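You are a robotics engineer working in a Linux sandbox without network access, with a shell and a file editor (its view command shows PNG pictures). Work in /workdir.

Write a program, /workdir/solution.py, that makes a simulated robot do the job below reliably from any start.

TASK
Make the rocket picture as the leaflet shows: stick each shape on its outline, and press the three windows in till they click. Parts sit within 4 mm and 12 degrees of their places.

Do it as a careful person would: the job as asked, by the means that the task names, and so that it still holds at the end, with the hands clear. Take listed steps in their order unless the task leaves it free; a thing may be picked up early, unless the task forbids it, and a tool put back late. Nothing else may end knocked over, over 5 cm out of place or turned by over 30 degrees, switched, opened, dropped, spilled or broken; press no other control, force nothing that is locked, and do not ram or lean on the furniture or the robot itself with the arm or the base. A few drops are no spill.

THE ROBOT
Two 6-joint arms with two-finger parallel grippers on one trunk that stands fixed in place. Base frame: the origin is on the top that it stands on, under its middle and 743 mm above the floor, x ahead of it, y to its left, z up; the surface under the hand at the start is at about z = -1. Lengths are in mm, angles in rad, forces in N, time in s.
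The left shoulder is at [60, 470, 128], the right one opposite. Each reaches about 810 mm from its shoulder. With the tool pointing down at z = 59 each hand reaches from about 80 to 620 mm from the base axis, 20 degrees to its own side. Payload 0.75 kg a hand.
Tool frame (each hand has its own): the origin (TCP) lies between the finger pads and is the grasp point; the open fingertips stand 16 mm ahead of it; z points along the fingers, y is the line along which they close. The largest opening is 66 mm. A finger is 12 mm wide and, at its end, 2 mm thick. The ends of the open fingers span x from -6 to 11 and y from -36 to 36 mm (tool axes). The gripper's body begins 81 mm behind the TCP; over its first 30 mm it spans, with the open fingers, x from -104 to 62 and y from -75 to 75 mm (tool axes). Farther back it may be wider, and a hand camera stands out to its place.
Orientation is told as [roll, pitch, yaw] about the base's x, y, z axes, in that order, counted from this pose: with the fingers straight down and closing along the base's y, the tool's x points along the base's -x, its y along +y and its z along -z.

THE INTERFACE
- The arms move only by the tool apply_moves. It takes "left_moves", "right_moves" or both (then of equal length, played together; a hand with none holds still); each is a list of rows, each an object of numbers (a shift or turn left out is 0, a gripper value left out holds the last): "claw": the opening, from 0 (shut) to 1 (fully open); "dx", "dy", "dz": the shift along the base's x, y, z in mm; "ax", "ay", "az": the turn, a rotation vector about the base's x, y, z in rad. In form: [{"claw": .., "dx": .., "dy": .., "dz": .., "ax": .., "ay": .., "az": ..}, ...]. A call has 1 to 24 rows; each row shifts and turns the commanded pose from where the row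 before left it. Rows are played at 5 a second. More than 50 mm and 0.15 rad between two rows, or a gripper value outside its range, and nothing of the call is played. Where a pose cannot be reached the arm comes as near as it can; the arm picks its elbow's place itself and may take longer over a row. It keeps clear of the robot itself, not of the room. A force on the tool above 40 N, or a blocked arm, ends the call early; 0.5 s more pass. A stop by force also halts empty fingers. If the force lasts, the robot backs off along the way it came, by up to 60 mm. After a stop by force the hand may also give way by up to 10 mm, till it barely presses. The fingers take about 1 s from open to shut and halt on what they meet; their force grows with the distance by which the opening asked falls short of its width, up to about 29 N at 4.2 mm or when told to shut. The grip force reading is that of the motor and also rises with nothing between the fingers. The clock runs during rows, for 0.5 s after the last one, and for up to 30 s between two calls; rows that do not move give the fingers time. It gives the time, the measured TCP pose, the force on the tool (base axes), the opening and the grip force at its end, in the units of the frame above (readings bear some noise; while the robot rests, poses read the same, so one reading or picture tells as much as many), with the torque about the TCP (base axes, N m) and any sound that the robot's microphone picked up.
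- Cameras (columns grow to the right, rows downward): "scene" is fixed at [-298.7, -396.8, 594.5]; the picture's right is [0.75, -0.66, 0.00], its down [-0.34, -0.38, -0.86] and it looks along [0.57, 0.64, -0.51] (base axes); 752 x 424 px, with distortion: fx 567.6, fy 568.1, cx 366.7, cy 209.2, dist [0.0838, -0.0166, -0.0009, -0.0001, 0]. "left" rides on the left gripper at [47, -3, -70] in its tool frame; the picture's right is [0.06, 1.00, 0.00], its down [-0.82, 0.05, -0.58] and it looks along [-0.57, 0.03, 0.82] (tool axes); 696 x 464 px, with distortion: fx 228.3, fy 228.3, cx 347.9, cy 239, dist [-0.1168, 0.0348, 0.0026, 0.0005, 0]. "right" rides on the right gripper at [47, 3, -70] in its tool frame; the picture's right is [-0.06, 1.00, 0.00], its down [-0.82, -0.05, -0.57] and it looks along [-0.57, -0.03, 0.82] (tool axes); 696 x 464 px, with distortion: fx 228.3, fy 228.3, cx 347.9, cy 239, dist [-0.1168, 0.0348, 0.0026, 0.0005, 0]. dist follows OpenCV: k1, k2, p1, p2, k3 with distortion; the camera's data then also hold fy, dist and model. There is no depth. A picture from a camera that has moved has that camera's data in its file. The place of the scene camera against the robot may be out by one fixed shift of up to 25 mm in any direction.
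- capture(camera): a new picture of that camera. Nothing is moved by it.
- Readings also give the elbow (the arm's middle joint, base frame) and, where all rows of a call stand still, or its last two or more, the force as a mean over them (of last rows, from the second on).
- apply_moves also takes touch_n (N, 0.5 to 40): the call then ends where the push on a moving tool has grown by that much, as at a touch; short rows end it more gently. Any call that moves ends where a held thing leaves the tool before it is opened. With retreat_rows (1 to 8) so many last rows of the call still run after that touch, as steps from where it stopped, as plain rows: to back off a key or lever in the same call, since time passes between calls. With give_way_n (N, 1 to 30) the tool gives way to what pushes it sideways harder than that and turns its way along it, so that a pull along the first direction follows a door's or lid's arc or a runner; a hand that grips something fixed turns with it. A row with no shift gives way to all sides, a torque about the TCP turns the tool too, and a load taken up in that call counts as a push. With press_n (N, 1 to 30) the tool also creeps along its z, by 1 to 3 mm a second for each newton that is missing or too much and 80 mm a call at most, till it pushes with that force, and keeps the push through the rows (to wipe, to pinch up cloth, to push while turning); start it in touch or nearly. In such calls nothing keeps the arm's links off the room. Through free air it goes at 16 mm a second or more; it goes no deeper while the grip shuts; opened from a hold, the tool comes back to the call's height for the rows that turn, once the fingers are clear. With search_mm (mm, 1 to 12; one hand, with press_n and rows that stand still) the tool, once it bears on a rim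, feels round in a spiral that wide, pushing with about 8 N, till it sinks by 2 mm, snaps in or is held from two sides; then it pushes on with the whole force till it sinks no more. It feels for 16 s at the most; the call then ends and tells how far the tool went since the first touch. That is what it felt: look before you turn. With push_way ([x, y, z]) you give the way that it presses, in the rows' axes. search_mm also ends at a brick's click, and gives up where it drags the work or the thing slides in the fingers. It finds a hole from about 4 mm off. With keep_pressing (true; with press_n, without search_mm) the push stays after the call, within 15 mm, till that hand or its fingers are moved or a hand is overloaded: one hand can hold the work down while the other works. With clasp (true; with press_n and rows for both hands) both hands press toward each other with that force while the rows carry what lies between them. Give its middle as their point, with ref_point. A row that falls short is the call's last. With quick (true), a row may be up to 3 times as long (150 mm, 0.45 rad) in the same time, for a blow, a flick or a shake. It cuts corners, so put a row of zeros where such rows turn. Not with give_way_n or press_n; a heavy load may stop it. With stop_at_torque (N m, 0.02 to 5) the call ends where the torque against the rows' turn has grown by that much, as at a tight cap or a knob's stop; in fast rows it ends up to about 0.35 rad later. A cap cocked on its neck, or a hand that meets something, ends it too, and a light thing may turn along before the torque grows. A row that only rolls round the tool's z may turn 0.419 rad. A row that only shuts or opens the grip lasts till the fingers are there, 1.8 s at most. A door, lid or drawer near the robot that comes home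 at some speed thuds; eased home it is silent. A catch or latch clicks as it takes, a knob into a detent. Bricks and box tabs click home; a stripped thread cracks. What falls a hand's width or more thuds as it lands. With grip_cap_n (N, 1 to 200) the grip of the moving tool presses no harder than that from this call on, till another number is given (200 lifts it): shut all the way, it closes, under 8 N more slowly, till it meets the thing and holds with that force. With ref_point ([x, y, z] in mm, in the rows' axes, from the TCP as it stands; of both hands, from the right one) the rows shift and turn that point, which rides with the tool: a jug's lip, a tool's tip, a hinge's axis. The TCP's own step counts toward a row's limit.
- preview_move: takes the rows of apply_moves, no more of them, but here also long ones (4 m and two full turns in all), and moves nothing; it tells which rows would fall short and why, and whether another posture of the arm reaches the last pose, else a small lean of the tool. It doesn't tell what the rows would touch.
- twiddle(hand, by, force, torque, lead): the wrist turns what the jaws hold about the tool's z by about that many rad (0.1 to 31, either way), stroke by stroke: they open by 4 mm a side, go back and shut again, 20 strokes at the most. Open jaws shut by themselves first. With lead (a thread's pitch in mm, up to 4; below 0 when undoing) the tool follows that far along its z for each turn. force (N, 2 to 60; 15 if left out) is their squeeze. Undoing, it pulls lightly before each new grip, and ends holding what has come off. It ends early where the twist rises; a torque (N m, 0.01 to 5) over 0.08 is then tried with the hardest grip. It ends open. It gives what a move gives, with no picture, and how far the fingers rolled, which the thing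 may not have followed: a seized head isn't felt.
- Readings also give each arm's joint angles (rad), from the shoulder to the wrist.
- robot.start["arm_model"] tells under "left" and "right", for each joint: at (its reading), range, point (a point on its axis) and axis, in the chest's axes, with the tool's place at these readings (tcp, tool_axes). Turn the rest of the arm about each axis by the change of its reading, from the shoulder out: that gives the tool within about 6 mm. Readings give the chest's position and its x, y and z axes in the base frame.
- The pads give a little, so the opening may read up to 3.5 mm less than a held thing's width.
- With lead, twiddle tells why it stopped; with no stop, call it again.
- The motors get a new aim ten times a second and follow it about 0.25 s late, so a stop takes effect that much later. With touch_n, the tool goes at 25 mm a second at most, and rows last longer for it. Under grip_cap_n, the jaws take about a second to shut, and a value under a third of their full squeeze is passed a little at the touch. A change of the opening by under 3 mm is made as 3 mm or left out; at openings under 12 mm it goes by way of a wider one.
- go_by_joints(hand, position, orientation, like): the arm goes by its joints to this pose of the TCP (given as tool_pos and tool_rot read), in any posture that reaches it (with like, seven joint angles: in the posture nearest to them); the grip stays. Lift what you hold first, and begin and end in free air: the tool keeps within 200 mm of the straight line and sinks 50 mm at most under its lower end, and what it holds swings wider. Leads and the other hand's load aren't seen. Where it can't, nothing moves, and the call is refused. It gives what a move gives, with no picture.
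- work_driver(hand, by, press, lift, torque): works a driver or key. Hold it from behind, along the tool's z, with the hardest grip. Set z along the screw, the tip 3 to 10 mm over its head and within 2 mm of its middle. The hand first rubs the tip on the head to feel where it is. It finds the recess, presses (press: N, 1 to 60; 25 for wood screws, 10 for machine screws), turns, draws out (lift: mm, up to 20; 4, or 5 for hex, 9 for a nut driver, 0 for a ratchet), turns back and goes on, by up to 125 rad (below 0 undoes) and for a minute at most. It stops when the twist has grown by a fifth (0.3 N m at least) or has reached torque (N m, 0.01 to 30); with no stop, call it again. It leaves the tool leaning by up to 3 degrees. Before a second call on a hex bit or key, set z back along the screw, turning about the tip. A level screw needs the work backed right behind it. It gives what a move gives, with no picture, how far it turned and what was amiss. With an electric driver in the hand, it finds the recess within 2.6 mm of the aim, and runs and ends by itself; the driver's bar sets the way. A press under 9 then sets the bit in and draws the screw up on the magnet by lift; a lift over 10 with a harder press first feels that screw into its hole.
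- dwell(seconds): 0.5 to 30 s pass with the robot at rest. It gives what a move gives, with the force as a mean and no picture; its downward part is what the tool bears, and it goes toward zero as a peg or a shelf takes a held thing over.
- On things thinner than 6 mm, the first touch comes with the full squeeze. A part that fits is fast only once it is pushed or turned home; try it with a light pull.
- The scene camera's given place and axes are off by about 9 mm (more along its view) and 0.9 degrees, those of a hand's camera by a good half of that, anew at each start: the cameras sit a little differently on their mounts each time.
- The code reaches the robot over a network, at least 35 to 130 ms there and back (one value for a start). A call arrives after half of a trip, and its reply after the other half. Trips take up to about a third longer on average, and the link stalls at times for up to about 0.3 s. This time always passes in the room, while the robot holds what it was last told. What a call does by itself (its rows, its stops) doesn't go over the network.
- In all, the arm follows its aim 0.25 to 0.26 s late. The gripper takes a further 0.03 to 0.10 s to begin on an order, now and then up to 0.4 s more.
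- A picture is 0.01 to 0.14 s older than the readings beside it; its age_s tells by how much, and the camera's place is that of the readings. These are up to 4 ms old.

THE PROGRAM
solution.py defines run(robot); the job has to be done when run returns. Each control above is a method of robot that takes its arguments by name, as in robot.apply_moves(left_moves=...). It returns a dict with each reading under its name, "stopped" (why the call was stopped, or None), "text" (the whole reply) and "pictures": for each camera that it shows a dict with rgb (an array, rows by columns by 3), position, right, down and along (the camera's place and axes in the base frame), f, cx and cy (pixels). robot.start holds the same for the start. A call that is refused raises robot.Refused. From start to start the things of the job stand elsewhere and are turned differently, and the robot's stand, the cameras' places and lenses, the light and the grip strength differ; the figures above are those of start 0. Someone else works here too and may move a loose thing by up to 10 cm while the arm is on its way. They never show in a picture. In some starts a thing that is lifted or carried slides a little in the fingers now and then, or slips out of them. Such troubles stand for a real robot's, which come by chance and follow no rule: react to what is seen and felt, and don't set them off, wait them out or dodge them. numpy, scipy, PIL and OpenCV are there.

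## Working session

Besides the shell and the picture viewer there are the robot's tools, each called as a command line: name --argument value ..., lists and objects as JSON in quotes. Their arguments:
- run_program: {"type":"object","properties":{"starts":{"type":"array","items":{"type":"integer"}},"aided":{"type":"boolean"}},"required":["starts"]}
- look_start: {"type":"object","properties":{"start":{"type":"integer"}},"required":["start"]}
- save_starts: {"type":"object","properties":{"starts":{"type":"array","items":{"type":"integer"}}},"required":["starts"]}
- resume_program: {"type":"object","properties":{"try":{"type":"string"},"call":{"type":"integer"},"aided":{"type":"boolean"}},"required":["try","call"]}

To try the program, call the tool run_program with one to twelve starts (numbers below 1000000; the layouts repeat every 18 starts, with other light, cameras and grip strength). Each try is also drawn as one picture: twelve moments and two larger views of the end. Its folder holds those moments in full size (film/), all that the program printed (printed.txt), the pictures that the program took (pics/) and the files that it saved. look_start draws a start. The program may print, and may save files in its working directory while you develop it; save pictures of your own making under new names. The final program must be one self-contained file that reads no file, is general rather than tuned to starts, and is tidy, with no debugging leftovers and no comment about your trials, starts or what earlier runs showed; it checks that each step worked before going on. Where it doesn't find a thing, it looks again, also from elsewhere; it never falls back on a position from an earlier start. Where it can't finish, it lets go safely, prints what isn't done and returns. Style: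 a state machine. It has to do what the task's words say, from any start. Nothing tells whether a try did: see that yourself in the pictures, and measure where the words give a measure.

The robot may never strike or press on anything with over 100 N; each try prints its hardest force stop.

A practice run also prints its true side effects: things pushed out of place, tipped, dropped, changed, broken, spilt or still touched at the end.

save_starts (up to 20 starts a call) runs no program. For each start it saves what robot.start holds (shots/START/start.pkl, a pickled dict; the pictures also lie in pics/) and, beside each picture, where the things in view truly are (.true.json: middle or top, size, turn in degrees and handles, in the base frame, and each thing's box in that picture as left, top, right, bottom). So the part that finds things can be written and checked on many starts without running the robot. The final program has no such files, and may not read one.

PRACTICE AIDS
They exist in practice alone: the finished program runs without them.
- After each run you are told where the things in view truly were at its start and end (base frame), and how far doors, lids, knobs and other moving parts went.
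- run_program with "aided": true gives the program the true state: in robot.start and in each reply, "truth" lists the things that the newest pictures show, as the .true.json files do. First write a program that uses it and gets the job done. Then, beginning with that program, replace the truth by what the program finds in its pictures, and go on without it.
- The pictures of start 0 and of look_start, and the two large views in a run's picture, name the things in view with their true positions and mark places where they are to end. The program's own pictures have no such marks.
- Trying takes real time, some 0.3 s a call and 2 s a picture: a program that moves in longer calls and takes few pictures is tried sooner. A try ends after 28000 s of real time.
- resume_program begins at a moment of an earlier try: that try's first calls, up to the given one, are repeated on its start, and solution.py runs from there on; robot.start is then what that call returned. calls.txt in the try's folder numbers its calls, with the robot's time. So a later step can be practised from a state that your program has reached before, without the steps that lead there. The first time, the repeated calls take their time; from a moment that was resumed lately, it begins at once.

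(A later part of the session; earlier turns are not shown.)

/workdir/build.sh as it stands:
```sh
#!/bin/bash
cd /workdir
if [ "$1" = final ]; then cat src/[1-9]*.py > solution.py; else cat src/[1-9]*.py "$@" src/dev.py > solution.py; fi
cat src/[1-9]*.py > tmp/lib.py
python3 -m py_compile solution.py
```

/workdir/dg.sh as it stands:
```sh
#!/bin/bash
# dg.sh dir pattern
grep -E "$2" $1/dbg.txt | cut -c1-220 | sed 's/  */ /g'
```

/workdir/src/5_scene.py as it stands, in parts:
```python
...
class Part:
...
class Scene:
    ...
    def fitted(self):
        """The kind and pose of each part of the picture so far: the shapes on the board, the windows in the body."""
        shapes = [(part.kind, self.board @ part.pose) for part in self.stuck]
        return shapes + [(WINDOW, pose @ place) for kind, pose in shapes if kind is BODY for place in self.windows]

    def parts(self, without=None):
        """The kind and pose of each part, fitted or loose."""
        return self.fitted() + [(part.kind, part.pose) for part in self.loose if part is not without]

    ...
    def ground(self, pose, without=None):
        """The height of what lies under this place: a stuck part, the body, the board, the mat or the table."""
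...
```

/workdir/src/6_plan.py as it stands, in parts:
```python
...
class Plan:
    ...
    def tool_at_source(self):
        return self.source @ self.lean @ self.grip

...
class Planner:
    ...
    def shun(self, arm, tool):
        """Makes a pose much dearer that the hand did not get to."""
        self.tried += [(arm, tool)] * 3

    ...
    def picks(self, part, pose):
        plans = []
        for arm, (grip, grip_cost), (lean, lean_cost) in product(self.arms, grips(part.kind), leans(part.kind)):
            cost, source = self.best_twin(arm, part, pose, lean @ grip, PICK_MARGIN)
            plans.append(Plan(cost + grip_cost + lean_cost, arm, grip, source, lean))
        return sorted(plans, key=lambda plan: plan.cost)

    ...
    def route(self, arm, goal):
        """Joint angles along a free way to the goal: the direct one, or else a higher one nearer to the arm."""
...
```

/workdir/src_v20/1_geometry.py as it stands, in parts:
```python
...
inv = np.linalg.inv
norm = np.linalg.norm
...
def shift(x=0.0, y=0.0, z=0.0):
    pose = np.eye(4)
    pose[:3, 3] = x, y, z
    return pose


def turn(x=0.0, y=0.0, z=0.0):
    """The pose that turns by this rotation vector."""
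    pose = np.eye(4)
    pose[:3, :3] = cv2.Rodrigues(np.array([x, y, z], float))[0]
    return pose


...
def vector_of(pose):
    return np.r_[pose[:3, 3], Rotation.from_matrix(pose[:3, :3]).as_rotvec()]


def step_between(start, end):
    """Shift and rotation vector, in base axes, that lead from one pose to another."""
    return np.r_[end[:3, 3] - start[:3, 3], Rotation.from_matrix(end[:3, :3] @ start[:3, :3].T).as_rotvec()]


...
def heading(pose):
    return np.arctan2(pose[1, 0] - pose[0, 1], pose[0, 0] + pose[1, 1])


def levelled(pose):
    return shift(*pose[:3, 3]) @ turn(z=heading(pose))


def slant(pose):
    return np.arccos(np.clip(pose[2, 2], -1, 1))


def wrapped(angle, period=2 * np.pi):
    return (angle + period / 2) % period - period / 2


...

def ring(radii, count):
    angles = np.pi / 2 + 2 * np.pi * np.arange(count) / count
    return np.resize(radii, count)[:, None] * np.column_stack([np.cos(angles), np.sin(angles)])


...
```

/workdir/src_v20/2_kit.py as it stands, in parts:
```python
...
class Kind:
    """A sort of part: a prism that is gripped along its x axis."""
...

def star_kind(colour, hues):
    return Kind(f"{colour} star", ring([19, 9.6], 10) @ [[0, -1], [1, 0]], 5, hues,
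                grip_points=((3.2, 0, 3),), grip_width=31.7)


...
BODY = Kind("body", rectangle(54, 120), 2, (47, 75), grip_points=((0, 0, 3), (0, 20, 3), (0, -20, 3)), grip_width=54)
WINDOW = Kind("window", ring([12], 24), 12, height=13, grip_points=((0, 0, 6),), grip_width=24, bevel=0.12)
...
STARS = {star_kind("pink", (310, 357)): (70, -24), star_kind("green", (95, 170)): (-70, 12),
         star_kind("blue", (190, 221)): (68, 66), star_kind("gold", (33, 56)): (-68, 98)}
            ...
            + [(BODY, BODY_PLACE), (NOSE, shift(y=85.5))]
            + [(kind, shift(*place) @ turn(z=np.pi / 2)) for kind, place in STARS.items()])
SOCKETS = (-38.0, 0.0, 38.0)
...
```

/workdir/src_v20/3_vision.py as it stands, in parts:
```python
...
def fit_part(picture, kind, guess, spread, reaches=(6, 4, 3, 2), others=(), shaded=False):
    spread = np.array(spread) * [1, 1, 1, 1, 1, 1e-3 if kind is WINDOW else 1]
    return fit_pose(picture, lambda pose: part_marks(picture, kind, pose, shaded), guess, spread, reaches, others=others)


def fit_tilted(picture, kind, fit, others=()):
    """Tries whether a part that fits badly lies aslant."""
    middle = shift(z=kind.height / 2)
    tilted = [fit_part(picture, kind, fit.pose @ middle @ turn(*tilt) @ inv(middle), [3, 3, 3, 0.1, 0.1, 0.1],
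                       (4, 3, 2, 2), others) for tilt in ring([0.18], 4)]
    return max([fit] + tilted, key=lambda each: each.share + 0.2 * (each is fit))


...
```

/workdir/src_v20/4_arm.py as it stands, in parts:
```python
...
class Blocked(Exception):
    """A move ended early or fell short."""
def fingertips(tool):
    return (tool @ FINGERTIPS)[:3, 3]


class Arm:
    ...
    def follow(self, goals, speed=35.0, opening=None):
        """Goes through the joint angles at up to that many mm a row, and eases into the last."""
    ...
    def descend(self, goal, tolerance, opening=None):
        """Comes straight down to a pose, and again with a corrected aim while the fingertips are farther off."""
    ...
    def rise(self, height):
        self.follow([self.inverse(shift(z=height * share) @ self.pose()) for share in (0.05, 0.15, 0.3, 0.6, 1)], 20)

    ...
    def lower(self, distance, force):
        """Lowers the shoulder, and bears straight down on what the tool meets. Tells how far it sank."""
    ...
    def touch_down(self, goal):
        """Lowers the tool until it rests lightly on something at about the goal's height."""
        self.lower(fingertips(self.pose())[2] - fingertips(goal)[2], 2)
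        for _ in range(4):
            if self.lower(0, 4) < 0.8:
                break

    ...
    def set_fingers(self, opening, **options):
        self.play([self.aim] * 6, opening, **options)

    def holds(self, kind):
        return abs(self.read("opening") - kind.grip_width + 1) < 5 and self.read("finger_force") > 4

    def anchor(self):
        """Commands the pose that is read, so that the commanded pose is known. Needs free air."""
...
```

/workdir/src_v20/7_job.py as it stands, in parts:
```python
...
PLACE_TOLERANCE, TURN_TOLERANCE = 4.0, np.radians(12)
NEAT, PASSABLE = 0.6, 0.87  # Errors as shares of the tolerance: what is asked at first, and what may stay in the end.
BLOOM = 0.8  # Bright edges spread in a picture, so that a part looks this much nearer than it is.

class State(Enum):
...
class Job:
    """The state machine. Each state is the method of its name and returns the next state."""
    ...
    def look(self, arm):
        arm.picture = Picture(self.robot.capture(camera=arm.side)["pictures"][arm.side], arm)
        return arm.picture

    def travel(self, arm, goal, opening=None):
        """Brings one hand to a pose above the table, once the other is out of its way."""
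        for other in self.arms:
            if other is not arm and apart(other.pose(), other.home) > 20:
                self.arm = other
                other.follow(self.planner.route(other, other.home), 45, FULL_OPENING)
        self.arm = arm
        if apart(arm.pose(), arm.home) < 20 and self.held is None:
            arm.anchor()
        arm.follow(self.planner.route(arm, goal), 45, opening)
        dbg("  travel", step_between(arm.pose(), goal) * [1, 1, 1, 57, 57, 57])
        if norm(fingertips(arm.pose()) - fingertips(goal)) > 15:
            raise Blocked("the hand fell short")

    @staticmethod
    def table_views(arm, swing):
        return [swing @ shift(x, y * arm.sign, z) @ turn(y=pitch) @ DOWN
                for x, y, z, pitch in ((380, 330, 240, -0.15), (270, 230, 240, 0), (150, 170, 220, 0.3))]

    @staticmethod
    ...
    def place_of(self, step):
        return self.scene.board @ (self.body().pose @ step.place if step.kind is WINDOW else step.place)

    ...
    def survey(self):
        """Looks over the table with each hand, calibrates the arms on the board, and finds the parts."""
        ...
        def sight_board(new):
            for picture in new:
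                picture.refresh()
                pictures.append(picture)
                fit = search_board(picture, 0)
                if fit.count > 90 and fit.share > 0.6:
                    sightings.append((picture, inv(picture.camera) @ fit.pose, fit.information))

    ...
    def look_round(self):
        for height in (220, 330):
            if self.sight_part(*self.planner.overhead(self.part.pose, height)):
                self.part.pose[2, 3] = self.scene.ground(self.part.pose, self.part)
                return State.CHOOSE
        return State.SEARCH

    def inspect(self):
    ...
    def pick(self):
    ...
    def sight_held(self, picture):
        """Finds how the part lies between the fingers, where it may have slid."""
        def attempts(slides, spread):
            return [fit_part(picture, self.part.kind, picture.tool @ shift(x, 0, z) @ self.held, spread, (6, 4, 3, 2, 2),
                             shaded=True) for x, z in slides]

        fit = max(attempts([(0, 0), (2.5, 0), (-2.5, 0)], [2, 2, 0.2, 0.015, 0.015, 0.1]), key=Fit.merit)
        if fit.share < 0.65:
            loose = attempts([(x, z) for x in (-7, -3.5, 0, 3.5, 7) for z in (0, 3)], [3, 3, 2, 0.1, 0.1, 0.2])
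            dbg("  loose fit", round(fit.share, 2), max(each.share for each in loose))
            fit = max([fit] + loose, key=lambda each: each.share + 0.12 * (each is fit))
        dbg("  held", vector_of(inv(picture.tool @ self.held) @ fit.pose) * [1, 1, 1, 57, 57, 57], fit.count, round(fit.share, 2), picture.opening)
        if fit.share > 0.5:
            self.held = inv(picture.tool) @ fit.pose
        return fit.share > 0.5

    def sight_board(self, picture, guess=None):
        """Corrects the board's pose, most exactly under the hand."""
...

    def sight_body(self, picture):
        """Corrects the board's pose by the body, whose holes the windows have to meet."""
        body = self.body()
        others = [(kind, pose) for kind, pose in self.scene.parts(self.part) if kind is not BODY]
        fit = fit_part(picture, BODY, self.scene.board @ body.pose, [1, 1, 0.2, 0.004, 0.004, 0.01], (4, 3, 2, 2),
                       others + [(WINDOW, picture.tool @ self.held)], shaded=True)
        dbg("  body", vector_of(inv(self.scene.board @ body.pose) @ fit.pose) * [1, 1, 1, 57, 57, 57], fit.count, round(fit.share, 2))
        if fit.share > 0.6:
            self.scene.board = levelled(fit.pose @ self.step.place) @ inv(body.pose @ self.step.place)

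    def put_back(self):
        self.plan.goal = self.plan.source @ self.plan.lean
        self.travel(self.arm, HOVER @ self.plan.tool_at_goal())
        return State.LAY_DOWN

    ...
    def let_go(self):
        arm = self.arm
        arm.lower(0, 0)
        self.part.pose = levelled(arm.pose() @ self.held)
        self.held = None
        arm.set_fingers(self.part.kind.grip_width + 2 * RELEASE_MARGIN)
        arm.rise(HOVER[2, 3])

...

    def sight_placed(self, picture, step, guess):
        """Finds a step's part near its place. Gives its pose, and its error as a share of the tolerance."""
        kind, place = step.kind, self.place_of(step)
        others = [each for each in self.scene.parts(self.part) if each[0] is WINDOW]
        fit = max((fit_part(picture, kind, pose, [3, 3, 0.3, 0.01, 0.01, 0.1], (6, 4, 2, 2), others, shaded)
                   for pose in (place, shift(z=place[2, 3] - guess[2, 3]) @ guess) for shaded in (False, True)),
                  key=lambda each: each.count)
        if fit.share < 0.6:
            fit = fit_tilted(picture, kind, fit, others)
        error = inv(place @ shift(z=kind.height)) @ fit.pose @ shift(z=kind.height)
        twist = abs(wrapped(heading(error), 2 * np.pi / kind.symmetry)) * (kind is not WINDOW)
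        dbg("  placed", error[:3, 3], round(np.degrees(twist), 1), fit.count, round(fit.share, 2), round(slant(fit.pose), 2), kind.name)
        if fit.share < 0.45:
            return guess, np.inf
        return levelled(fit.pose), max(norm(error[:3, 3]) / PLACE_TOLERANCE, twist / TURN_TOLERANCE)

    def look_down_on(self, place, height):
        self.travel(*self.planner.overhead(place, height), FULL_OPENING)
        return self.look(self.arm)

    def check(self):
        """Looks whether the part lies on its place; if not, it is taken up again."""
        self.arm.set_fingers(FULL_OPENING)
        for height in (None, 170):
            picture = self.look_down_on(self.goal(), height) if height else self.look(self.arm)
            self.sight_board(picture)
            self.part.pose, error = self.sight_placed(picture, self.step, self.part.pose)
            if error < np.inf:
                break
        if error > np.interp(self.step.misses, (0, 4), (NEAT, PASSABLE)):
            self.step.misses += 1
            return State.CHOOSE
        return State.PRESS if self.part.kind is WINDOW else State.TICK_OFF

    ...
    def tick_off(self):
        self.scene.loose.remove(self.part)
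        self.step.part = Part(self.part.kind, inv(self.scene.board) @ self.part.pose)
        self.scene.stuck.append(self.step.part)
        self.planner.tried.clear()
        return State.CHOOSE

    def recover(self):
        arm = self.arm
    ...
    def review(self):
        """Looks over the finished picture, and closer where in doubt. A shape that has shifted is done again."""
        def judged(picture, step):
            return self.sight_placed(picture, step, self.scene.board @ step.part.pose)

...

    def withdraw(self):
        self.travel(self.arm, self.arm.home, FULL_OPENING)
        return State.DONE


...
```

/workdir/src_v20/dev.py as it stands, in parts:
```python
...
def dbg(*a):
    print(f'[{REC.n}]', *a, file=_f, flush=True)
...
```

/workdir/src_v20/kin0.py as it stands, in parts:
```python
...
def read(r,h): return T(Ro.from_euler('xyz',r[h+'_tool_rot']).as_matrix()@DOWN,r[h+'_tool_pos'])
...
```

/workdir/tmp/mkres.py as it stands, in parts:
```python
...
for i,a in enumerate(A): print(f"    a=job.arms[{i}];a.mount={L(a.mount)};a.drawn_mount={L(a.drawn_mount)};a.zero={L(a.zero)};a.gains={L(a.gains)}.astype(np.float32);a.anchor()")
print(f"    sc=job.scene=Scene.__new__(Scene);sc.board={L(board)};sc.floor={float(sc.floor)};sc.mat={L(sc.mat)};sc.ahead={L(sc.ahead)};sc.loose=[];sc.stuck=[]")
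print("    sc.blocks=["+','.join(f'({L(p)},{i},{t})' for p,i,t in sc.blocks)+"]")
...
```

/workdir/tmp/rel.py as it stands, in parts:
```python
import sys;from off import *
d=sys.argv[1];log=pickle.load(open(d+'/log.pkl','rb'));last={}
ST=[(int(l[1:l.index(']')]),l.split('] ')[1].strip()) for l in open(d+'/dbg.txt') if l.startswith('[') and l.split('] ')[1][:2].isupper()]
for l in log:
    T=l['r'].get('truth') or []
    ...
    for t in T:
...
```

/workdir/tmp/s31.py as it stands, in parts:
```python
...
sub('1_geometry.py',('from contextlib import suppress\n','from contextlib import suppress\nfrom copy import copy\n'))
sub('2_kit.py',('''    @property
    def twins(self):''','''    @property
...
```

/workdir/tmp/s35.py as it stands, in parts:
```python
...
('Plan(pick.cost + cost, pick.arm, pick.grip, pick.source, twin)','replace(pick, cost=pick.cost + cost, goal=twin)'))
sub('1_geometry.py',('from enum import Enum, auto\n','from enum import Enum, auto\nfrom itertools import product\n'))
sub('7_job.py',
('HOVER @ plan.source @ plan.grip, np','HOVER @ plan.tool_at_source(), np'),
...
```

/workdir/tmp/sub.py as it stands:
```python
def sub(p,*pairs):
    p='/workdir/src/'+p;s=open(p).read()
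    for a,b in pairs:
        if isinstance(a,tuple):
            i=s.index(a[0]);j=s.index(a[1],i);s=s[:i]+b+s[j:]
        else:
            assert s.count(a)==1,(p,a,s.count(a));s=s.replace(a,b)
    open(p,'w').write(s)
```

```bash
cd /workdir/tmp && sed -i 's/sc.loose=\[\];sc.stuck=\[\]/sc.loose=[];sc.stuck=[];sc.windows=[]/' mkres.py && python3 - <<'E'
from sub import sub
sub('7_job.py',
("NEAT, PASSABLE = 0.6, 0.87 ","NEAT, PASSABLE = 0.6, 0.82 "),
("""        arm.follow(self.planner.route(arm, goal), 45, opening)
        dbg("  travel", step_between(arm.pose(), goal) * [1, 1, 1, 57, 57, 57])
        if norm(fingertips(arm.pose()) - fingertips(goal)) > 15:
            raise Blocked("the hand fell short")
""","""        try:
            arm.follow(self.planner.route(arm, goal), 45, opening)
            dbg("  travel", step_between(arm.pose(), goal) * [1, 1, 1, 57, 57, 57])
            if norm(fingertips(arm.pose()) - fingertips(goal)) > 15:
                raise Blocked("the hand fell short")
        except Blocked:
            if self.held is None or arm.holds(self.part.kind):
                self.planner.shun(arm, goal)
            raise
"""),
(("    def sight_body(self, picture):","    def put_back("),'''    def sight_body(self, picture):
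        """Corrects the pose of the body, most exactly at the hole that the window has to meet."""
        body, place = self.body(), self.step.place
        others = [(kind, pose) for kind, pose in self.scene.parts(self.part) if kind is not BODY]
        for size, reaches in ((1, (4, 3, 2, 2)), (4, (12, 8, 4, 2, 2))):
            fit = fit_part(picture, BODY, self.scene.board @ body.pose, [size, size, 0.2, 0.004, 0.004, size / 100],
                           reaches, others + [(WINDOW, picture.tool @ self.held)], shaded=True)
            dbg("  body", vector_of(inv(self.scene.board @ body.pose) @ fit.pose) * [1, 1, 1, 57, 57, 57], fit.count, round(fit.share, 2))
            if fit.share > SURE:
                body.pose = inv(self.scene.board) @ levelled(fit.pose @ place) @ inv(place)
                return

'''),
(("    def sight_placed(self","    def look_down_on("),'''    def sight_placed(self, picture, step, guess, least_share):
        """Finds a step's part near its place. Gives its pose, and its error as a share of the tolerance."""
        kind, place = step.kind, self.place_of(step)
        others = [each for each in self.scene.fitted() if each[0] is WINDOW]

        def best_fit(guesses):
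            return max((fit_part(picture, kind, pose, [3, 3, 0.3, 0.01, 0.01, 0.1], (6, 4, 2, 2), others, shaded)
                        for pose in guesses for shaded in (False, True)), key=lambda each: each.count)

        fit = best_fit([place, shift(z=place[2, 3] - guess[2, 3]) @ guess])
        if fit.share < SURE:
            fit = best_fit([fit.pose] + [place @ shift(*way) for way in ring([6], 6)])
        if fit.share < SURE:
            fit = fit_tilted(picture, kind, fit, others)
        error = inv(place @ shift(z=kind.height)) @ fit.pose @ shift(z=kind.height)
        twist = abs(wrapped(heading(error), 2 * np.pi / kind.symmetry)) * (kind is not WINDOW)
        distance = norm(error[:3, 3]) + twist * max(SOCKETS) * (kind is BODY)
        dbg("  placed", error[:3, 3], round(np.degrees(twist), 1), fit.count, round(fit.share, 2), round(slant(fit.pose), 2), kind.name)
        if fit.share < least_share:
            return guess, np.inf
        return levelled(fit.pose), max(distance / PLACE_TOLERANCE, max(twist, slant(error)) / TURN_TOLERANCE)

'''),
("""        for height in (None, 170):
""","""        for height, least_share in ((None, SURE), (170, LIKELY)):
"""),
("self.sight_placed(picture, self.step, self.part.pose)","self.sight_placed(picture, self.step, self.part.pose, least_share)"),
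("""        self.step.part = Part(self.part.kind, inv(self.scene.board) @ self.part.pose)
        self.scene.stuck.append(self.step.part)
""","""        self.step.part = Part(self.part.kind, inv(self.scene.board) @ self.part.pose)
        if self.part.kind is WINDOW:
            self.scene.windows.append(self.step.place)
        else:
            self.scene.stuck.append(self.step.part)
"""),
(("        def judged(picture, step):","    def withdraw("),'''        def judged(picture, step, least_share):
            return self.sight_placed(picture, step, self.scene.board @ step.part.pose, least_share)

        whole = self.look_down_on(self.scene.board, 280)
        self.sight_board(whole)
        for step in [step for step in self.steps if step.kind is not WINDOW and judged(whole, step, SURE)[1] > NEAT]:
            close = self.look_down_on(self.place_of(step), 190)
            board_seen = self.sight_board(close)
            pose, error = judged(close, step, LIKELY)
            step.part.pose = inv(self.scene.board) @ pose
            if board_seen and error > PASSABLE:
                self.scene.stuck.remove(step.part)
                self.scene.loose.append(Part(step.kind, pose))
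                step.part = None
                return State.CHOOSE
        return State.WITHDRAW

'''),
("BLOOM = 0.8","SURE, LIKELY = 0.62, 0.5  # Shares of a part's edges that a picture shows where they belong.\nBLOOM = 0.8"),
("""        if fit.share > 0.5:
            self.held = inv(picture.tool) @ fit.pose
        return fit.share > 0.5""","""        if fit.share > LIKELY:
            self.held = inv(picture.tool) @ fit.pose
        return fit.share > LIKELY"""))
E
cat > e26.py <<'E'

LIMIT = 1500
def legs(kind, ds=0.0):
    o = ring([19, 9.6], 10); tip, notch, other = o[4], o[3], o[6]
    e = (notch - tip) / norm(notch - tip); R = np.array([[e[1], -e[0]], e]); o = o @ R.T
    kind.outline = o; kind.grip_width = o[6, 0] - o[4, 0]; kind.grip_points = (((o[6, 0] + o[4, 0]) / 2, o[6, 1] + ds, 3),)
def run(robot):
    import time
    job = Job(robot); t0 = time.time(); S = list(STARS)
    for k in S[:2]: legs(k, 0.5)
    while job.survey() is State.SURVEY: pass
    sc, pl = job.scene, job.planner; rng = np.random.default_rng(1); out = {}
    global grips
    g0 = grips
    for n, (e, pitch) in enumerate([(2.5, 0), (-2.5, 0), (4, 0), (-4, 0), (2, .4), (-2, .4), (2, -.4), (-2, -.4), (0, .6), (0, -.6)]):
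        for kind in S:
            if time.time() - t0 > 1300: break
            job.step = next(s for s in job.steps if s.kind is kind); part = job.part = next(p for p in sc.loose if p.kind is kind)
            i = (0, 0.2, -0.2, 0.4, -0.4, 0.6, -0.6).index(pitch)
            grips = lambda k: [g for j, g in enumerate(g0(k)) if j % 7 == i]
            try:
                for _ in range(3):
                    plan = job.plan = pl.picks(part, part.pose)[0]; st = None
                    if plan.cost > 25: break
                    plan.goal = plan.source; st = job.inspect()
                    if st is State.PICK: break
                    if st is State.LOOK_ROUND: job.look_round()
                if st is not State.PICK: continue
                true = plan.source; t = plan.tool_at_source()[:3, 0] * [1, 1, 0]; plan.source = shift(*(e * t / norm(t))) @ true
                a = job.arm; job.pick(); tag = 'legs' if kind in S[:2] else 'notch'
                if job.held is None: out.setdefault((e, pitch, tag), []).append('MISS'); continue
                h0 = job.held; ok = job.sight_held(job.look(a)); v = vector_of(inv(h0) @ job.held); o1 = float(a.read('opening'))
                tool = true @ inv(job.held); a.descend(shift(z=4) @ tool, 4); a.touch_down(tool); a.lower(0, 10); a.lower(0, 16)
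                out.setdefault((e, pitch, tag), []).append(f"{v[1]:.1f}mm {np.degrees(v[5]):.0f}d o{o1}>{float(a.read('opening'))}{'' if ok else '?'}")
                job.let_go(); part.pose[2, 3] = sc.ground(part.pose, part)
            except Blocked as b:
                out.setdefault((e, pitch, 'legs' if kind in S[:2] else 'notch'), []).append(str(b)[:14]); job.held = None; job.arm.set_fingers(45); job.arm.rise(38); job.arm.anchor()
    for k, v in out.items(): print(k, v)
E
cd .. && ./build.sh tmp/e26.py
```

```text
(no output)
```

run_program --starts '[26]' --aided true

```text
start 26: the program ran to its end; ended at 1528 s after 699 calls; force stops 0; side effects: none; picture: runs/027_start26/film.png
truly, at the start (base frame, mm): picture board middle [301.0, 129.0, -6.0], turned -86.0 degrees; rocket body middle [257.0, 271.0, -3.0], turned -84.0 degrees; nose cone middle [366.0, -73.0, -3.0], turned -91.0 degrees; flame shape middle [303.0, 371.0, -3.0], turned -114.0 degrees; flame shape middle [228.0, 473.0, -4.0], turned 174.0 degrees; flame shape middle [49.0, 156.0, -4.0], turned -84.0 degrees; flame shape middle [263.0, -92.0, -3.0], turned 55.0 degrees; star shape middle [270.0, -226.0, -4.0], turned 101.0 degrees; star shape middle [190.0, 354.0, -3.0], turned 92.0 degrees; star shape middle [143.0, -68.0, -4.0], turned -139.0 degrees; star shape middle [369.0, 301.0, -3.0], turned -68.0 degrees; window disc middle [234.0, -147.0, -1.0], turned 175.0 degrees; window disc middle [360.0, -141.0, -1.0], turned -60.0 degrees; window disc middle [123.0, 273.0, -3.0], turned -109.0 degrees; leaflet middle [573.0, 148.0, 123.0], turned -83.0 degrees; letter tile middle [321.0, -274.0, 18.0], turned -86.0 degrees
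truly, at the end (base frame, mm): picture board middle [301.0, 129.0, -6.0], turned -86.0 degrees; rocket body middle [257.0, 271.0, -3.0], turned -84.0 degrees; nose cone middle [366.0, -73.0, -3.0], turned -91.0 degrees; flame shape middle [303.0, 371.0, -3.0], turned -114.0 degrees; flame shape middle [228.0, 473.0, -4.0], turned 174.0 degrees; flame shape middle [49.0, 156.0, -4.0], turned -84.0 degrees; flame shape middle [263.0, -92.0, -3.0], turned 55.0 degrees; star shape middle [266.0, -241.0, 3.0], turned 124.0 degrees; star shape middle [176.0, 363.0, -3.0], turned 155.0 degrees; star shape middle [145.0, -64.0, -4.0], turned -137.0 degrees; star shape middle [362.0, 301.0, -3.0], turned -70.0 degrees; window disc middle [234.0, -147.0, -1.0], turned 175.0 degrees; window disc middle [360.0, -141.0, -1.0], turned -60.0 degrees; window disc middle [123.0, 273.0, -3.0], turned -109.0 degrees; letter tile middle [321.0, -274.0, 18.0], turned -86.0 degrees; letter tile middle [236.0, -280.0, 18.0], turned -86.0 degrees
(2.5, 0, 'legs') ['2.6mm -1d o21.1>21.1', '-2.2mm -2d o21.1>21.1']
(2.5, 0, 'notch') ['-2.4mm -2d o31.0>31.0']
(-2.5, 0, 'legs') ['-1.8mm -3d o21.1>21.1', '3.2mm -1d o21.1>21.1']
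(-2.5, 0, 'notch') ['MISS']
(4, 0, 'legs') ['4.3mm 1d o21.1>21.1', '-3.1mm -1d o21.1>21.1']
(4, 0, 'notch') ['4.5mm 8d o29.9>30.1']
(-4, 0, 'legs') ['-2.7mm -7d o21.1>21.1', '4.5mm -1d o21.1>21.1']
(-4, 0, 'notch') ['-1.7mm -6d o30.4>30.4']
(2, 0.4, 'legs') ['-0.9mm -2d o21.1>21.1', '-2.4mm -3d o21.1>21.1']
(2, 0.4, 'notch') ['-2.4mm 2d o31.7>31.7']
(-2, 0.4, 'legs') ['2.8mm 3d o21.1>21.1', '1.9mm -1d o21.1>21.1']
(-2, 0.4, 'notch') ['1.0mm 6d o31.0>31.0', '-1.2mm -7d o31.0>30.8']
(2, -0.4, 'legs') ['4.0mm 1d o21.1>21.1', '-2.0mm -8d o21.1>20.9']
(2, -0.4, 'notch') ['MISS', '-0.0mm 0d o31.0>31.0?']
(-2, -0.4, 'legs') ['-1.6mm -2d o21.1>21.1', '-0.3mm -0d o21.1>21.1']
(-2, -0.4, 'notch') ['0.8mm -2d o31.3>31.3']
(0, 0.6, 'legs') ['0.3mm 3d o21.1>21.1', '0.6mm -2d o21.1>21.1']
(0, 0.6, 'notch') ['MISS', 'stopped in row']
(0, -0.6, 'legs') ['2.7mm -3d o21.1>21.1', '2.0mm -2d o21.1>21.1']
(0, -0.6, 'notch') ['MISS']
JUDGE 0/13 r150.7/2!! n209.7/5!! f224.9/1!! f309.8/73!! f167.4/29!! f179.8/114!! s297.8/6!! s210.9/25!! s183.1/21!! s102.4/16!! w276.4/5!! w273.5/5!! w208.0/3!!
```

```bash
cd /workdir/tmp && python3 - <<'E'
from sub import sub
sub('1_geometry.py',("""def ring(radii, count):
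    angles = np.pi / 2 + 2""","""def ring(radii, count, skew=0.0):
    angles = np.pi / 2 + skew + 2"""))
sub('2_kit.py',
(("def star_kind","FLAME = "),'''STAR_SKEW = 0.163


def star_kind(colour, hues):
    """A star is held across two points, with one finger flat on a side. Its frame is turned to that side."""
    return Kind(f"{colour} star", ring([19, 9.6], 10, STAR_SKEW), 5, hues, grip_points=((2.5, -12.8, 3),), grip_width=22)


'''),
("shift(*place) @ turn(z=np.pi / 2)","shift(*place) @ turn(z=-STAR_SKEW)"))
from off import *
print(ring([19,9.6],10,0.163)[[3,4,6]])
E
cd .. && ./build.sh tmp/e22.py
```

```text
[[ -8.53  -4.41]
 [ -8.53 -16.98]
 [ 13.51 -13.36]]
```

run_program --starts '[31,33,35,20]' --aided true

```text
start 31: the program ran to its end; ended at 1263 s after 586 calls; force stops 0; side effects: none; picture: runs/028_start31/film.png
truly, at the start (base frame, mm): picture board middle [349.0, 56.0, -2.0], turned -89.0 degrees; rocket body middle [348.0, 249.0, 1.0], turned 26.0 degrees; nose cone middle [172.0, -147.0, -1.0], turned -81.0 degrees; flame shape middle [140.0, 186.0, -1.0], turned 44.0 degrees; flame shape middle [461.0, 268.0, 1.0], turned 145.0 degrees; flame shape middle [304.0, -307.0, -1.0], turned -11.0 degrees; flame shape middle [97.0, -31.0, -1.0], turned 82.0 degrees; star shape middle [411.0, -149.0, 1.0], turned 105.0 degrees; star shape middle [327.0, 371.0, -1.0], turned 146.0 degrees; star shape middle [263.0, -147.0, 1.0], turned 132.0 degrees; star shape middle [436.0, 348.0, 1.0], turned -91.0 degrees; window disc middle [175.0, 77.0, 1.0], turned 109.0 degrees; window disc middle [356.0, -154.0, 2.0], turned -155.0 degrees; window disc middle [431.0, -300.0, 1.0], turned -104.0 degrees; leaflet middle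 [611.0, 63.0, 127.0], turned -89.0 degrees; letter tile middle [337.0, -368.0, 21.0], turned -90.0 degrees
truly, at the end (base frame, mm): picture board middle [331.0, 59.0, -2.0], turned -89.0 degrees; rocket body middle [340.0, 60.0, 5.0], turned 91.0 degrees; nose cone middle [415.0, 67.0, 5.0], turned 31.0 degrees; flame shape middle [248.0, 72.0, 5.0], turned -98.0 degrees; flame shape middle [253.0, 19.0, 5.0], turned -62.0 degrees; flame shape middle [245.0, 44.0, 5.0], turned -81.0 degrees; flame shape middle [249.0, 98.0, 5.0], turned -116.0 degrees; star shape middle [428.0, 125.0, 5.0], turned -161.0 degrees; star shape middle [397.0, -9.0, 5.0], turned 127.0 degrees; star shape middle [340.0, 129.0, 5.0], turned 127.0 degrees; star shape middle [311.0, -11.0, 5.0], turned -89.0 degrees; window disc middle [302.0, 59.0, 12.0], turned 110.0 degrees; window disc middle [340.0, 60.0, 12.0], turned -154.0 degrees; window disc middle [378.0, 60.0, 12.0], turned -42.0 degrees; letter tile middle [337.0, -430.0, 21.0], turned -90.0 degrees; letter tile middle [337.0, -492.0, 21.0], turned -90.0 degrees
Stopped in STICK: something lies on the outline
JUDGE 13/13 r1.3/0 n2.5/0 f2.1/0 f3.9/0 f1.6/1 f0.9/0 s2.0/0 s0.3/0 s1.0/0 s1.0/0 w1.1/14 w1.3/14 w1.0/14

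start 33: the program ran to its end; ended at 981 s after 473 calls; force stops 0; side effects: none; picture: runs/028_start33/film.png
truly, at the start (base frame, mm): picture board middle [319.0, 42.0, -4.0], turned -76.0 degrees; rocket body middle [333.0, 231.0, -1.0], turned -51.0 degrees; nose cone middle [398.0, -119.0, -1.0], turned -163.0 degrees; flame shape middle [162.0, 277.0, -1.0], turned 57.0 degrees; flame shape middle [225.0, 455.0, -3.0], turned -23.0 degrees; flame shape middle [115.0, -82.0, -3.0], turned 126.0 degrees; flame shape middle [98.0, 35.0, -3.0], turned 94.0 degrees; star shape middle [315.0, -105.0, -1.0], turned 8.0 degrees; star shape middle [233.0, 322.0, -1.0], turned -133.0 degrees; star shape middle [166.0, -133.0, -3.0], turned -51.0 degrees; star shape middle [87.0, 238.0, -3.0], turned -20.0 degrees; window disc middle [265.0, -228.0, 0.0], turned -156.0 degrees; window disc middle [253.0, -145.0, 0.0], turned -77.0 degrees; window disc middle [319.0, -218.0, 0.0], turned -1.0 degrees; leaflet middle [597.0, 111.0, 125.0], turned -79.0 degrees; letter tile middle [380.0, -319.0, 19.0], turned -80.0 degrees
truly, at the end (base frame, mm): picture board middle [310.0, 36.0, -4.0], turned -77.0 degrees; rocket body middle [318.0, 36.0, 3.0], turned -76.0 degrees; nose cone middle [390.0, 47.0, 3.0], turned 163.0 degrees; flame shape middle [224.0, 29.0, 3.0], turned -86.0 degrees; flame shape middle [241.0, -19.0, 3.0], turned -50.0 degrees; flame shape middle [230.0, 4.0, 3.0], turned -68.0 degrees; flame shape middle [219.0, 57.0, 3.0], turned -104.0 degrees; star shape middle [390.0, 127.0, 3.0], turned -5.0 degrees; star shape middle [391.0, -17.0, 3.0], turned -152.0 degrees; star shape middle [305.0, 110.0, 3.0],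 turned -5.0 degrees; star shape middle [301.0, -34.0, 3.0], turned -5.0 degrees; window disc middle [318.0, 36.0, 10.0], turned 68.0 degrees; window disc middle [281.0, 27.0, 10.0], turned -99.0 degrees; window disc middle [355.0, 45.0, 10.0], turned 43.0 degrees; letter tile middle [318.0, -456.0, 19.0], turned -80.0 degrees; letter tile middle [307.0, -395.0, 19.0], turned -80.0 degrees
JUDGE 13/13 r1.8/1 n1.3/0 f1.3/0 f3.4/0 f0.6/0 f1.9/0 s1.0/0 s0.5/3 s1.7/0 s2.4/0 w1.8/14 w2.3/14 w1.4/14

start 35: the program ran to its end; ended at 1110 s after 530 calls; force stops 0; side effects: none; picture: runs/028_start35/film.png
truly, at the start (base frame, mm): picture board middle [336.0, 72.0, 1.0], turned -86.0 degrees; rocket body middle [307.0, 287.0, 4.0], turned 16.0 degrees; nose cone middle [454.0, -116.0, 4.0], turned 123.0 degrees; flame shape middle [179.0, 279.0, 4.0], turned -173.0 degrees; flame shape middle [396.0, 411.0, 4.0], turned 2.0 degrees; flame shape middle [289.0, -152.0, 4.0], turned 39.0 degrees; flame shape middle [128.0, -184.0, 3.0], turned 165.0 degrees; star shape middle [372.0, -89.0, 4.0], turned 163.0 degrees; star shape middle [312.0, 430.0, 3.0], turned -51.0 degrees; star shape middle [326.0, -237.0, 4.0], turned 31.0 degrees; star shape middle [205.0, 430.0, 3.0], turned 0.0 degrees; window disc middle [93.0, 57.0, 4.0], turned 123.0 degrees; window disc middle [134.0, 129.0, 4.0], turned -134.0 degrees; window disc middle [415.0, -198.0, 6.0], turned -21.0 degrees; letter tile middle [273.0, -337.0, 25.0], turned -86.0 degrees; letter tile middle [358.0, -330.0, 25.0], turned -86.0 degrees
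truly, at the end (base frame, mm): picture board middle [330.0, 75.0, 1.0], turned -86.0 degrees; rocket body middle [337.0, 76.0, 8.0], turned 95.0 degrees; nose cone middle [411.0, 74.0, 8.0], turned 155.0 degrees; flame shape middle [244.0, 81.0, 8.0], turned -94.0 degrees; flame shape middle [244.0, 109.0, 8.0], turned -113.0 degrees; flame shape middle [246.0, 55.0, 8.0], turned -77.0 degrees; flame shape middle [252.0, 29.0, 8.0], turned -59.0 degrees; star shape middle [421.0, 151.0, 8.0], turned 130.0 degrees; star shape middle [402.0, 14.0, 8.0], turned -85.0 degrees; star shape middle [335.0, 145.0, 8.0], turned 130.0 degrees; star shape middle [311.0, 4.0, 8.0], turned 59.0 degrees; window disc middle [374.0, 79.0, 16.0], turned 39.0 degrees; window disc middle [299.0, 73.0, 16.0], turned -99.0 degrees; window disc middle [337.0, 76.0, 16.0], turned 14.0 degrees; letter tile middle [283.0, -460.0, 25.0], turned -86.0 degrees; letter tile middle [367.0, -454.0, 25.0], turned -86.0 degrees
Stopped in PICK: stopped in row 7 (left hand): the held thing left the tool; the commanded pose is now the measured one
JUDGE 13/13 r1.1/1 n1.0/1 f1.7/1 f1.3/0 f0.7/0 f1.2/0 s2.6/0 s2.1/1 s0.9/0 s1.7/1 w2.0/15 w1.1/15 w1.1/15

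start 20: the program ran to its end; ended at 1054 s after 505 calls; force stops 0; side effects: none; picture: runs/028_start20/film.png
truly, at the start (base frame, mm): picture board middle [347.0, 19.0, 1.0], turned -95.0 degrees; rocket body middle [361.0, 203.0, 4.0], turned -7.0 degrees; nose cone middle [349.0, -240.0, 4.0], turned 56.0 degrees; flame shape middle [499.0, 170.0, 4.0], turned 165.0 degrees; flame shape middle [362.0, 292.0, 4.0], turned -100.0 degrees; flame shape middle [167.0, 160.0, 2.0], turned 92.0 degrees; flame shape middle [71.0, -113.0, 2.0], turned -128.0 degrees; star shape middle [267.0, -156.0, 4.0], turned 134.0 degrees; star shape middle [160.0, 280.0, 2.0], turned -94.0 degrees; star shape middle [149.0, -131.0, 2.0], turned -178.0 degrees; star shape middle [472.0, 268.0, 4.0], turned -94.0 degrees; window disc middle [427.0, -159.0, 5.0], turned 94.0 degrees; window disc middle [191.0, -318.0, 4.0], turned 153.0 degrees; window disc middle [173.0, 89.0, 4.0], turned -79.0 degrees; letter tile middle [289.0, -387.0, 24.0], turned -96.0 degrees; letter tile middle [370.0, -427.0, 24.0], turned -96.0 degrees
truly, at the end (base frame, mm): picture board middle [339.0, 26.0, 1.0], turned -97.0 degrees; rocket body middle [346.0, 25.0, 8.0], turned 83.0 degrees; nose cone middle [432.0, 14.0, 8.0], turned -97.0 degrees; flame shape middle [252.0, -4.0, 8.0], turned -70.0 degrees; flame shape middle [255.0, 51.0, 8.0], turned -106.0 degrees; flame shape middle [253.0, 23.0, 8.0], turned -88.0 degrees; flame shape middle [261.0, 76.0, 8.0], turned -123.0 degrees; star shape middle [445.0, 80.0, 8.0], turned -169.0 degrees; star shape middle [394.0, -48.0, 8.0], turned 47.0 degrees; star shape middle [359.0, 95.0, 8.0], turned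 -169.0 degrees; star shape middle [308.0, -41.0, 8.0], turned -97.0 degrees; window disc middle [346.0, 25.0, 15.0], turned 147.0 degrees; window disc middle [384.0, 20.0, 15.0], turned 26.0 degrees; window disc middle [308.0, 29.0, 15.0], turned -86.0 degrees; letter tile middle [370.0, -427.0, 24.0], turned -96.0 degrees; letter tile middle [283.0, -449.0, 24.0], turned -96.0 degrees
JUDGE 13/13 r0.9/0 n0.8/0 f0.5/0 f2.0/0 f0.3/0 f1.4/1 s0.2/0 s0.9/0 s2.9/0 s0.5/0 w0.9/14 w0.8/14 w1.4/14
```

```bash
cd /workdir; for s in 31 33; do echo == $s; ./dg.sh runs/028_start$s 'placed|!!|REVIEW|real' | cut -c1-100; done; cat tmp/q25.py; cd tmp; timeout 200 python3 rel.py ../runs/028_start31 | head -30
```

```text
== 31
[54] placed [ 0.03 -0. 0.01] 0.0 54 0.93 0.0 flame
[83] placed [ 0.04 0.01 -0.01] 0.0 48 0.91 0.0 flame
[106] placed [ 1.44 -0.82 0. ] 0.1 44 0.83 0.0 flame
[130] placed [ 0.09 -0.61 0.01] 0.3 48 0.91 0.0 flame
[150] placed [ 4.49 -0.4 -0.04] 0.2 154 1.0 0.0 body
[171] placed [0.15 0.61 0.11] 0.0 154 1.0 0.0 body
[197] placed [-0.46 -0.37 -0.03] 0.0 48 0.8 0.0 window
[234] placed [ 0.01 -0.04 0.01] 0.0 55 0.83 0.0 window
[270] placed [ 0.28 -0.45 -0.01] 0.0 61 0.92 0.0 window
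[316] !! stopped something lies on the outline
[420] placed [4.76 2.11 0. ] 0.3 50 0.67 0.0 nose
[449] placed [-0.23 3.89 -0.02] 0.1 50 0.67 0.0 nose
[472] placed [ 0.9 2.12 -0.1 ] 0.4 75 0.75 0.0 nose
[492] placed [0.05 0.4 0.04] 0.0 57 0.81 0.0 pink star
[511] placed [-2.82 -1.78 -0.06] 0.2 67 0.97 0.0 green star
[531] placed [-0.43 0.36 -0.02] 0.1 44 0.73 0.0 green star
[553] placed [ 0.18 -0.03 0.01] 0.3 59 0.92 0.0 blue star
[578] placed [ 2.03 -0.56 -0.04] 0.5 66 0.99 0.0 gold star
[578] REVIEW None
[582] placed [-0.17 0.34 0.01] 0.7 53 1.0 0.0 flame
[582] placed [ 0.13 -2.58 0.02] 0.9 53 1.0 0.0 flame
[582] placed [ 0.83 -0.69 0.02] 0.7 53 1.0 0.0 flame
[582] placed [0.46 1.82 0. ] 0.4 49 0.92 0.0 flame
[582] placed [0.43 0.27 0.07] 0.0 154 1.0 0.0 body
[582] placed [1.24 1.94 0.01] 0.0 50 0.67 0.0 nose
[582] placed [0.53 0.18 0.01] 0.3 49 0.98 0.0 pink star
[582] placed [-0.86 -1.09 -0. ] 0.3 50 1.0 0.0 green star
[582] placed [ 0.9 -0.02 0. ] 0.2 42 0.86 0.0 blue star
[582] placed [ 2.06 -0.38 -0.01] 0.2 48 1.0 0.0 gold star
[584] placed [-0.08 -0.95 0.02] 0.8 53 1.0 0.0 flame
[585] real 1032 cpu 62
== 33
[52] placed [ 0.14 -0.21 0.05] 0.0 53 0.91 0.0 flame
[78] placed [-0.58 -0.31 0.06] 0.4 53 1.0 0.0 flame
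[100] placed [ 2.98 -0.94 -0.01] 0.1 53 1.0 0.0 flame
[124] placed [-0.53 -1.91 -0. ] 0.1 53 1.0 0.0 flame
[145] placed [-1.39 1.51 -0.01] 0.7 52 0.98 0.0 flame
[165] placed [ 4.15 -0.69 0.16] 0.2 152 0.99 0.0 body
[206] placed [1.74 0.07 0.26] 0.3 154 1.0 0.0 body
[230] placed [ 0.6 0.44 -0.04] 0.0 44 0.73 0.0 window
[261] placed [-0.57 -0.35 0.02] 0.0 45 0.75 0.0 window
[296] placed [ 0.76 -0.25 0.02] 0.0 57 0.89 0.0 window
[334] placed [ 0.52 3.75 -0.13] 0.5 75 0.75 0.0 nose
[361] placed [ 0.49 -0.13 -0.11] 0.0 75 0.75 0.0 nose
[386] placed [-1.63 -1.21 0.01] 0.2 69 0.99 0.0 pink star
[406] placed [-1.37 -0.91 -0.02] 0.5 69 1.0 0.0 green star
[426] placed [-0.55 0.08 0.03] 3.3 58 0.92 0.0 blue star
[447] placed [-4.48 -3.55 -0.02] 0.3 69 0.99 0.0 gold star
[466] placed [-0.48 -0.39 0.01] 0.2 70 1.0 0.0 gold star
[466] REVIEW None
[469] placed [ 0.23 -1.91 0.01] 0.1 53 1.0 0.0 flame
[469] placed [-0.85 -2.12 0.01] 0.3 53 1.0 0.0 flame
[469] placed [-0.42 -3.29 0.01] 0.2 53 1.0 0.0 flame
[469] placed [-1.05 0.49 0.01] 0.1 53 1.0 0.0 flame
[469] placed [ 1.77 -0.38 0.05] 0.7 98 0.64 0.0 body
[469] placed [ 0.35 -0.15 -0.03] 0.5 68 0.91 0.0 nose
[469] placed [-0.98 -1.3 -0. ] 0.1 48 1.0 0.0 pink star
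[469] placed [-1.69 -1.12 0. ] 0.2 50 1.0 0.0 green star
[469] placed [-0.12 0.24 0.01] 3.4 49 0.83 0.0 blue star
[469] placed [-0.63 -1.04 0.01] 0.2 53 0.91 0.0 gold star
[471] placed [ 0.2 -1.44 0.03] 0.0 53 1.0 0.0 flame
[472] real 832 cpu 51
from off import *
import re,os
rows={}
for d in sorted(glob.glob('/workdir/runs/01[5-9]*')):
    if not os.path.exists(d+'/end.pkl'): continue
    T=pickle.load(open(d+'/end.pkl','rb'));B=tpose([t for t in T if 'board' in t['name']][0])
    txt=open(d+'/dbg.txt').read().split('\n')
    own=[];last=None
    for l in txt:
        m=re.search(r'placed \[(.*?)\]',l)
        if m:last=np.array(m[1].split(),float)
        if 'TICK_OFF' in l: own.append((l.split('TICK_OFF ')[1],last))
    if len(own)!=13: continue
    own=[o for o in own if o[0]!='window'];s=d[-11:]
    for k,((kind,pl),(n,e)) in enumerate(zip(OUTLINES,own)):
        R=[inv(B)@tpose(t)@shift(y={'s': -1.81, 'n': -7.75}.get(t['name'][0], 0)) for t in T if t['name'][0] in 'snfr']
        r=min(R,key=lambda r:apart(r,pl));j=(r-pl)[:2,3];e=(pl[:3,:3]@e)[:2]
        if norm(j)<10: rows.setdefault((k,n),[]).append(np.r_[j,e,j-e])
    print(s)
for k,v in rows.items(): v=np.array(v);print(k,len(v),'judge',v[:,:2].mean(0),v[:,:2].std(0),'own',v[:,2:4].mean(0),v[:,2:4].std(0),'diff',v[:,4:].mean(0),v[:,4:].std(0),'max',norm(v[:,4:],axis=1).max().round(1))
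print(np.array(rows[9,'gold star']))
171 CHECK body [347.0, 55.0] -88.0  body4 [ 4.1 -0.1  0. ]->[0.3 1.  0. ]
234 CHECK window [344.0, 55.0] -89.0  flame3 [0.3 1.4 0. ]->[-0.7  3.5  0. ] flame2 [ 1.8 -2.2 -0. ]->[ 0.9 -0.2 -0. ]
437 CARRY nose [338.0, 55.0] -89.0  flame0 [ 1.1 -0.1  0. ]->[-0.9  1.9  0. ]
449 CHECK nose [335.0, 56.0] -89.0  nose5 [ 3.8  3.2 -0. ]->[0.2 4.5 0. ]
492 CHECK pink star [332.0, 58.0] -89.0  nose5 [0.2 4.5 0. ]->[0.2 2.5 0. ]
531 CHECK green star [331.0, 59.0] -89.0  green star7 [-2.9 -2.3 27.3]->[-0.9 -0.3 27.3]
```

```bash
cd /workdir && for s in 31 33; do ./dg.sh runs/028_start$s 'placed|held|landed|grip|line|lower|STICK' | awk '/STICK pink/{f=1} f' | grep -v 'flame\|body\|nose' | cut -c1-90 | head -64 | grep -v 'line\|lower [0-9.]* [24] '; echo; done
```

```text
[482] STICK pink star
[487] lower 0 10 [ 0.42 -1.02 12.49] [-0.26 -0.46 -2.8 ]
[487] landed [ 0.54 -1. -3. ]
[488] lower 0 0 [-0.45 1.19 0.13] [-0.81 1.92 0.15]
[492] placed [0.05 0.4 0.04] 0.0 57 0.81 0.0 pink star
[499] grip 20.9 20.1 0.4
[502] held [ 0.26 0.46 0. -0.05 -0.07 -1.3 ] 33 0.97 20.9
[502] STICK green star
[506] lower 0 10 [-0.33 0.1 12.01] [-0.07 -0.03 -0.11]
[506] landed [-0.69 0.56 -2.23]
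[507] lower 0 0 [ 0.05 -0.01 2.89] [0.01 0.12 0.1 ]
[511] placed [-2.82 -1.78 -0.06] 0.2 67 0.97 0.0 green star
[518] grip 21.2 18.1 0.0
[521] held [ 0.19 0.62 -0. -0.02 0.04 -0.09] 41 0.93 21.2
[521] STICK green star
[526] lower 0 10 [-0.04 0.05 10.29] [-0. -0.1 -0.3]
[526] landed [-0.21 0.15 -1.53]
[527] lower 0 0 [ 0.69 -0.63 1.11] [0. 0.1 0.2]
[531] placed [-0.43 0.36 -0.02] 0.1 44 0.73 0.0 green star
[538] grip 21.2 18.4 0.2
[541] held [ 0.01 -0.19 0.49 -0.05 0.03 0.29] 45 0.94 21.2
[541] STICK blue star
[548] lower 0 10 [-1.37 1.4 11.98] [-0. -0.3 -0.3]
[548] landed [ 0.36 -0.98 -1.76]
[549] lower 0 0 [ 2.09 -3.04 2.93] [0.01 0.36 0.32]
[553] placed [ 0.18 -0.03 0.01] 0.3 59 0.92 0.0 blue star
[562] grip 20.9 20.1 0.6
[566] held [ 0.88 1.54 0.03 -0.22 0.04 -2.82] 31 0.97 20.9
[566] STICK gold star
[571] lower -0.6 2 [-0.74 -0.96 3.76] [-0.88 -0.35 -0.13]
[573] lower 0 10 [-0.68 -1.49 11.2 ] [-0. 0.1 -0.2]
[573] landed [-0.42 -0.3 -1.02]
[574] lower 0 0 [1.3 2.62 0.32] [0.66 0.56 1.22]
[578] placed [ 2.03 -0.56 -0.04] 0.5 66 0.99 0.0 gold star
[582] placed [0.53 0.18 0.01] 0.3 49 0.98 0.0 pink star
[582] placed [-0.86 -1.09 -0. ] 0.3 50 1.0 0.0 green star
[582] placed [ 0.9 -0.02 0. ] 0.2 42 0.86 0.0 blue star
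[582] placed [ 2.06 -0.38 -0.01] 0.2 48 1.0 0.0 gold star

[372] STICK pink star
[381] lower 0 10 [-2.9 5.83 13.04] [-0.02 -0.07 -0.09]
[381] landed [-0.61 0.81 -1.2 ]
[382] lower 0 0 [-0.28 1.03 2.1 ] [ 0.22 -0.06 -0.01]
[386] placed [-1.63 -1.21 0.01] 0.2 69 0.99 0.0 pink star
[393] grip 21.0 21.9 0.2
[396] held [-0.18 1.72 -0. -0.23 0.02 1.28] 34 0.94 21.0
[396] STICK green star
[401] lower 0 10 [-1.02 1.04 11.11] [-0.05 0.08 0.02]
[401] landed [ 0.21 0.11 -1.56]
[402] lower 0 0 [0.21 0.78 0.29] [-0.29 0.02 0.02]
[406] placed [-1.37 -0.91 -0.02] 0.5 69 1.0 0.0 green star
[413] grip 21.0 21.3 0.2
[416] held [ 0.2 -1.74 0.01 0.01 0.05 -0.17] 36 0.86 21.0
[416] STICK blue star
[421] lower 0 10 [-2.81 4.49 12.23] [ 0.01 -0.08 -0.11]
[421] landed [-0.13 0.15 -2.12]
[422] lower 0 0 [ 3.14 -5.19 2.8 ] [0.08 0.07 0.08]
[426] placed [-0.55 0.08 0.03] 3.3 58 0.92 0.0 blue star
[434] grip 21.0 22.4 0.2
[437] held [ 0.59 3.67 0.52 0.09 0.11 -2.66] 33 0.89 21.0
[437] STICK gold star
[442] lower 0 10 [-1.17 0.93 14.36] [ 0.15 -0.08 -0.12]
[442] landed [-0.65 0.37 -2.9 ]
[443] lower 0 0 [ 0.78 -0.76 2.69] [ 0.07 -0.03 0.12]
[447] placed [-4.48 -3.55 -0.02] 0.3 69 0.99 0.0 gold star
[454] grip 21.0 21.0 0.0
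[457] held [ 0.15 0.06 -0.02 -0.08 0.04 -0.02] 33 0.94 21.0
[457] STICK gold star
[461] lower 0 10 [ 0. 0.34 10.52] [ 0.01 0.04 -0.07]
[461] landed [0.2 0.88 0.46]
[462] lower 0 0 [ 0.61 -1.23 1.79] [-0. 0.1 0.1]
[466] placed [-0.48 -0.39 0.01] 0.2 70 1.0 0.0 gold star
[469] placed [-0.98 -1.3 -0. ] 0.1 48 1.0 0.0 pink star
[469] placed [-1.69 -1.12 0. ] 0.2 50 1.0 0.0 green star
[469] placed [-0.12 0.24 0.01] 3.4 49 0.83 0.0 blue star
[469] placed [-0.63 -1.04 0.01] 0.2 53 0.91 0.0 gold star
```

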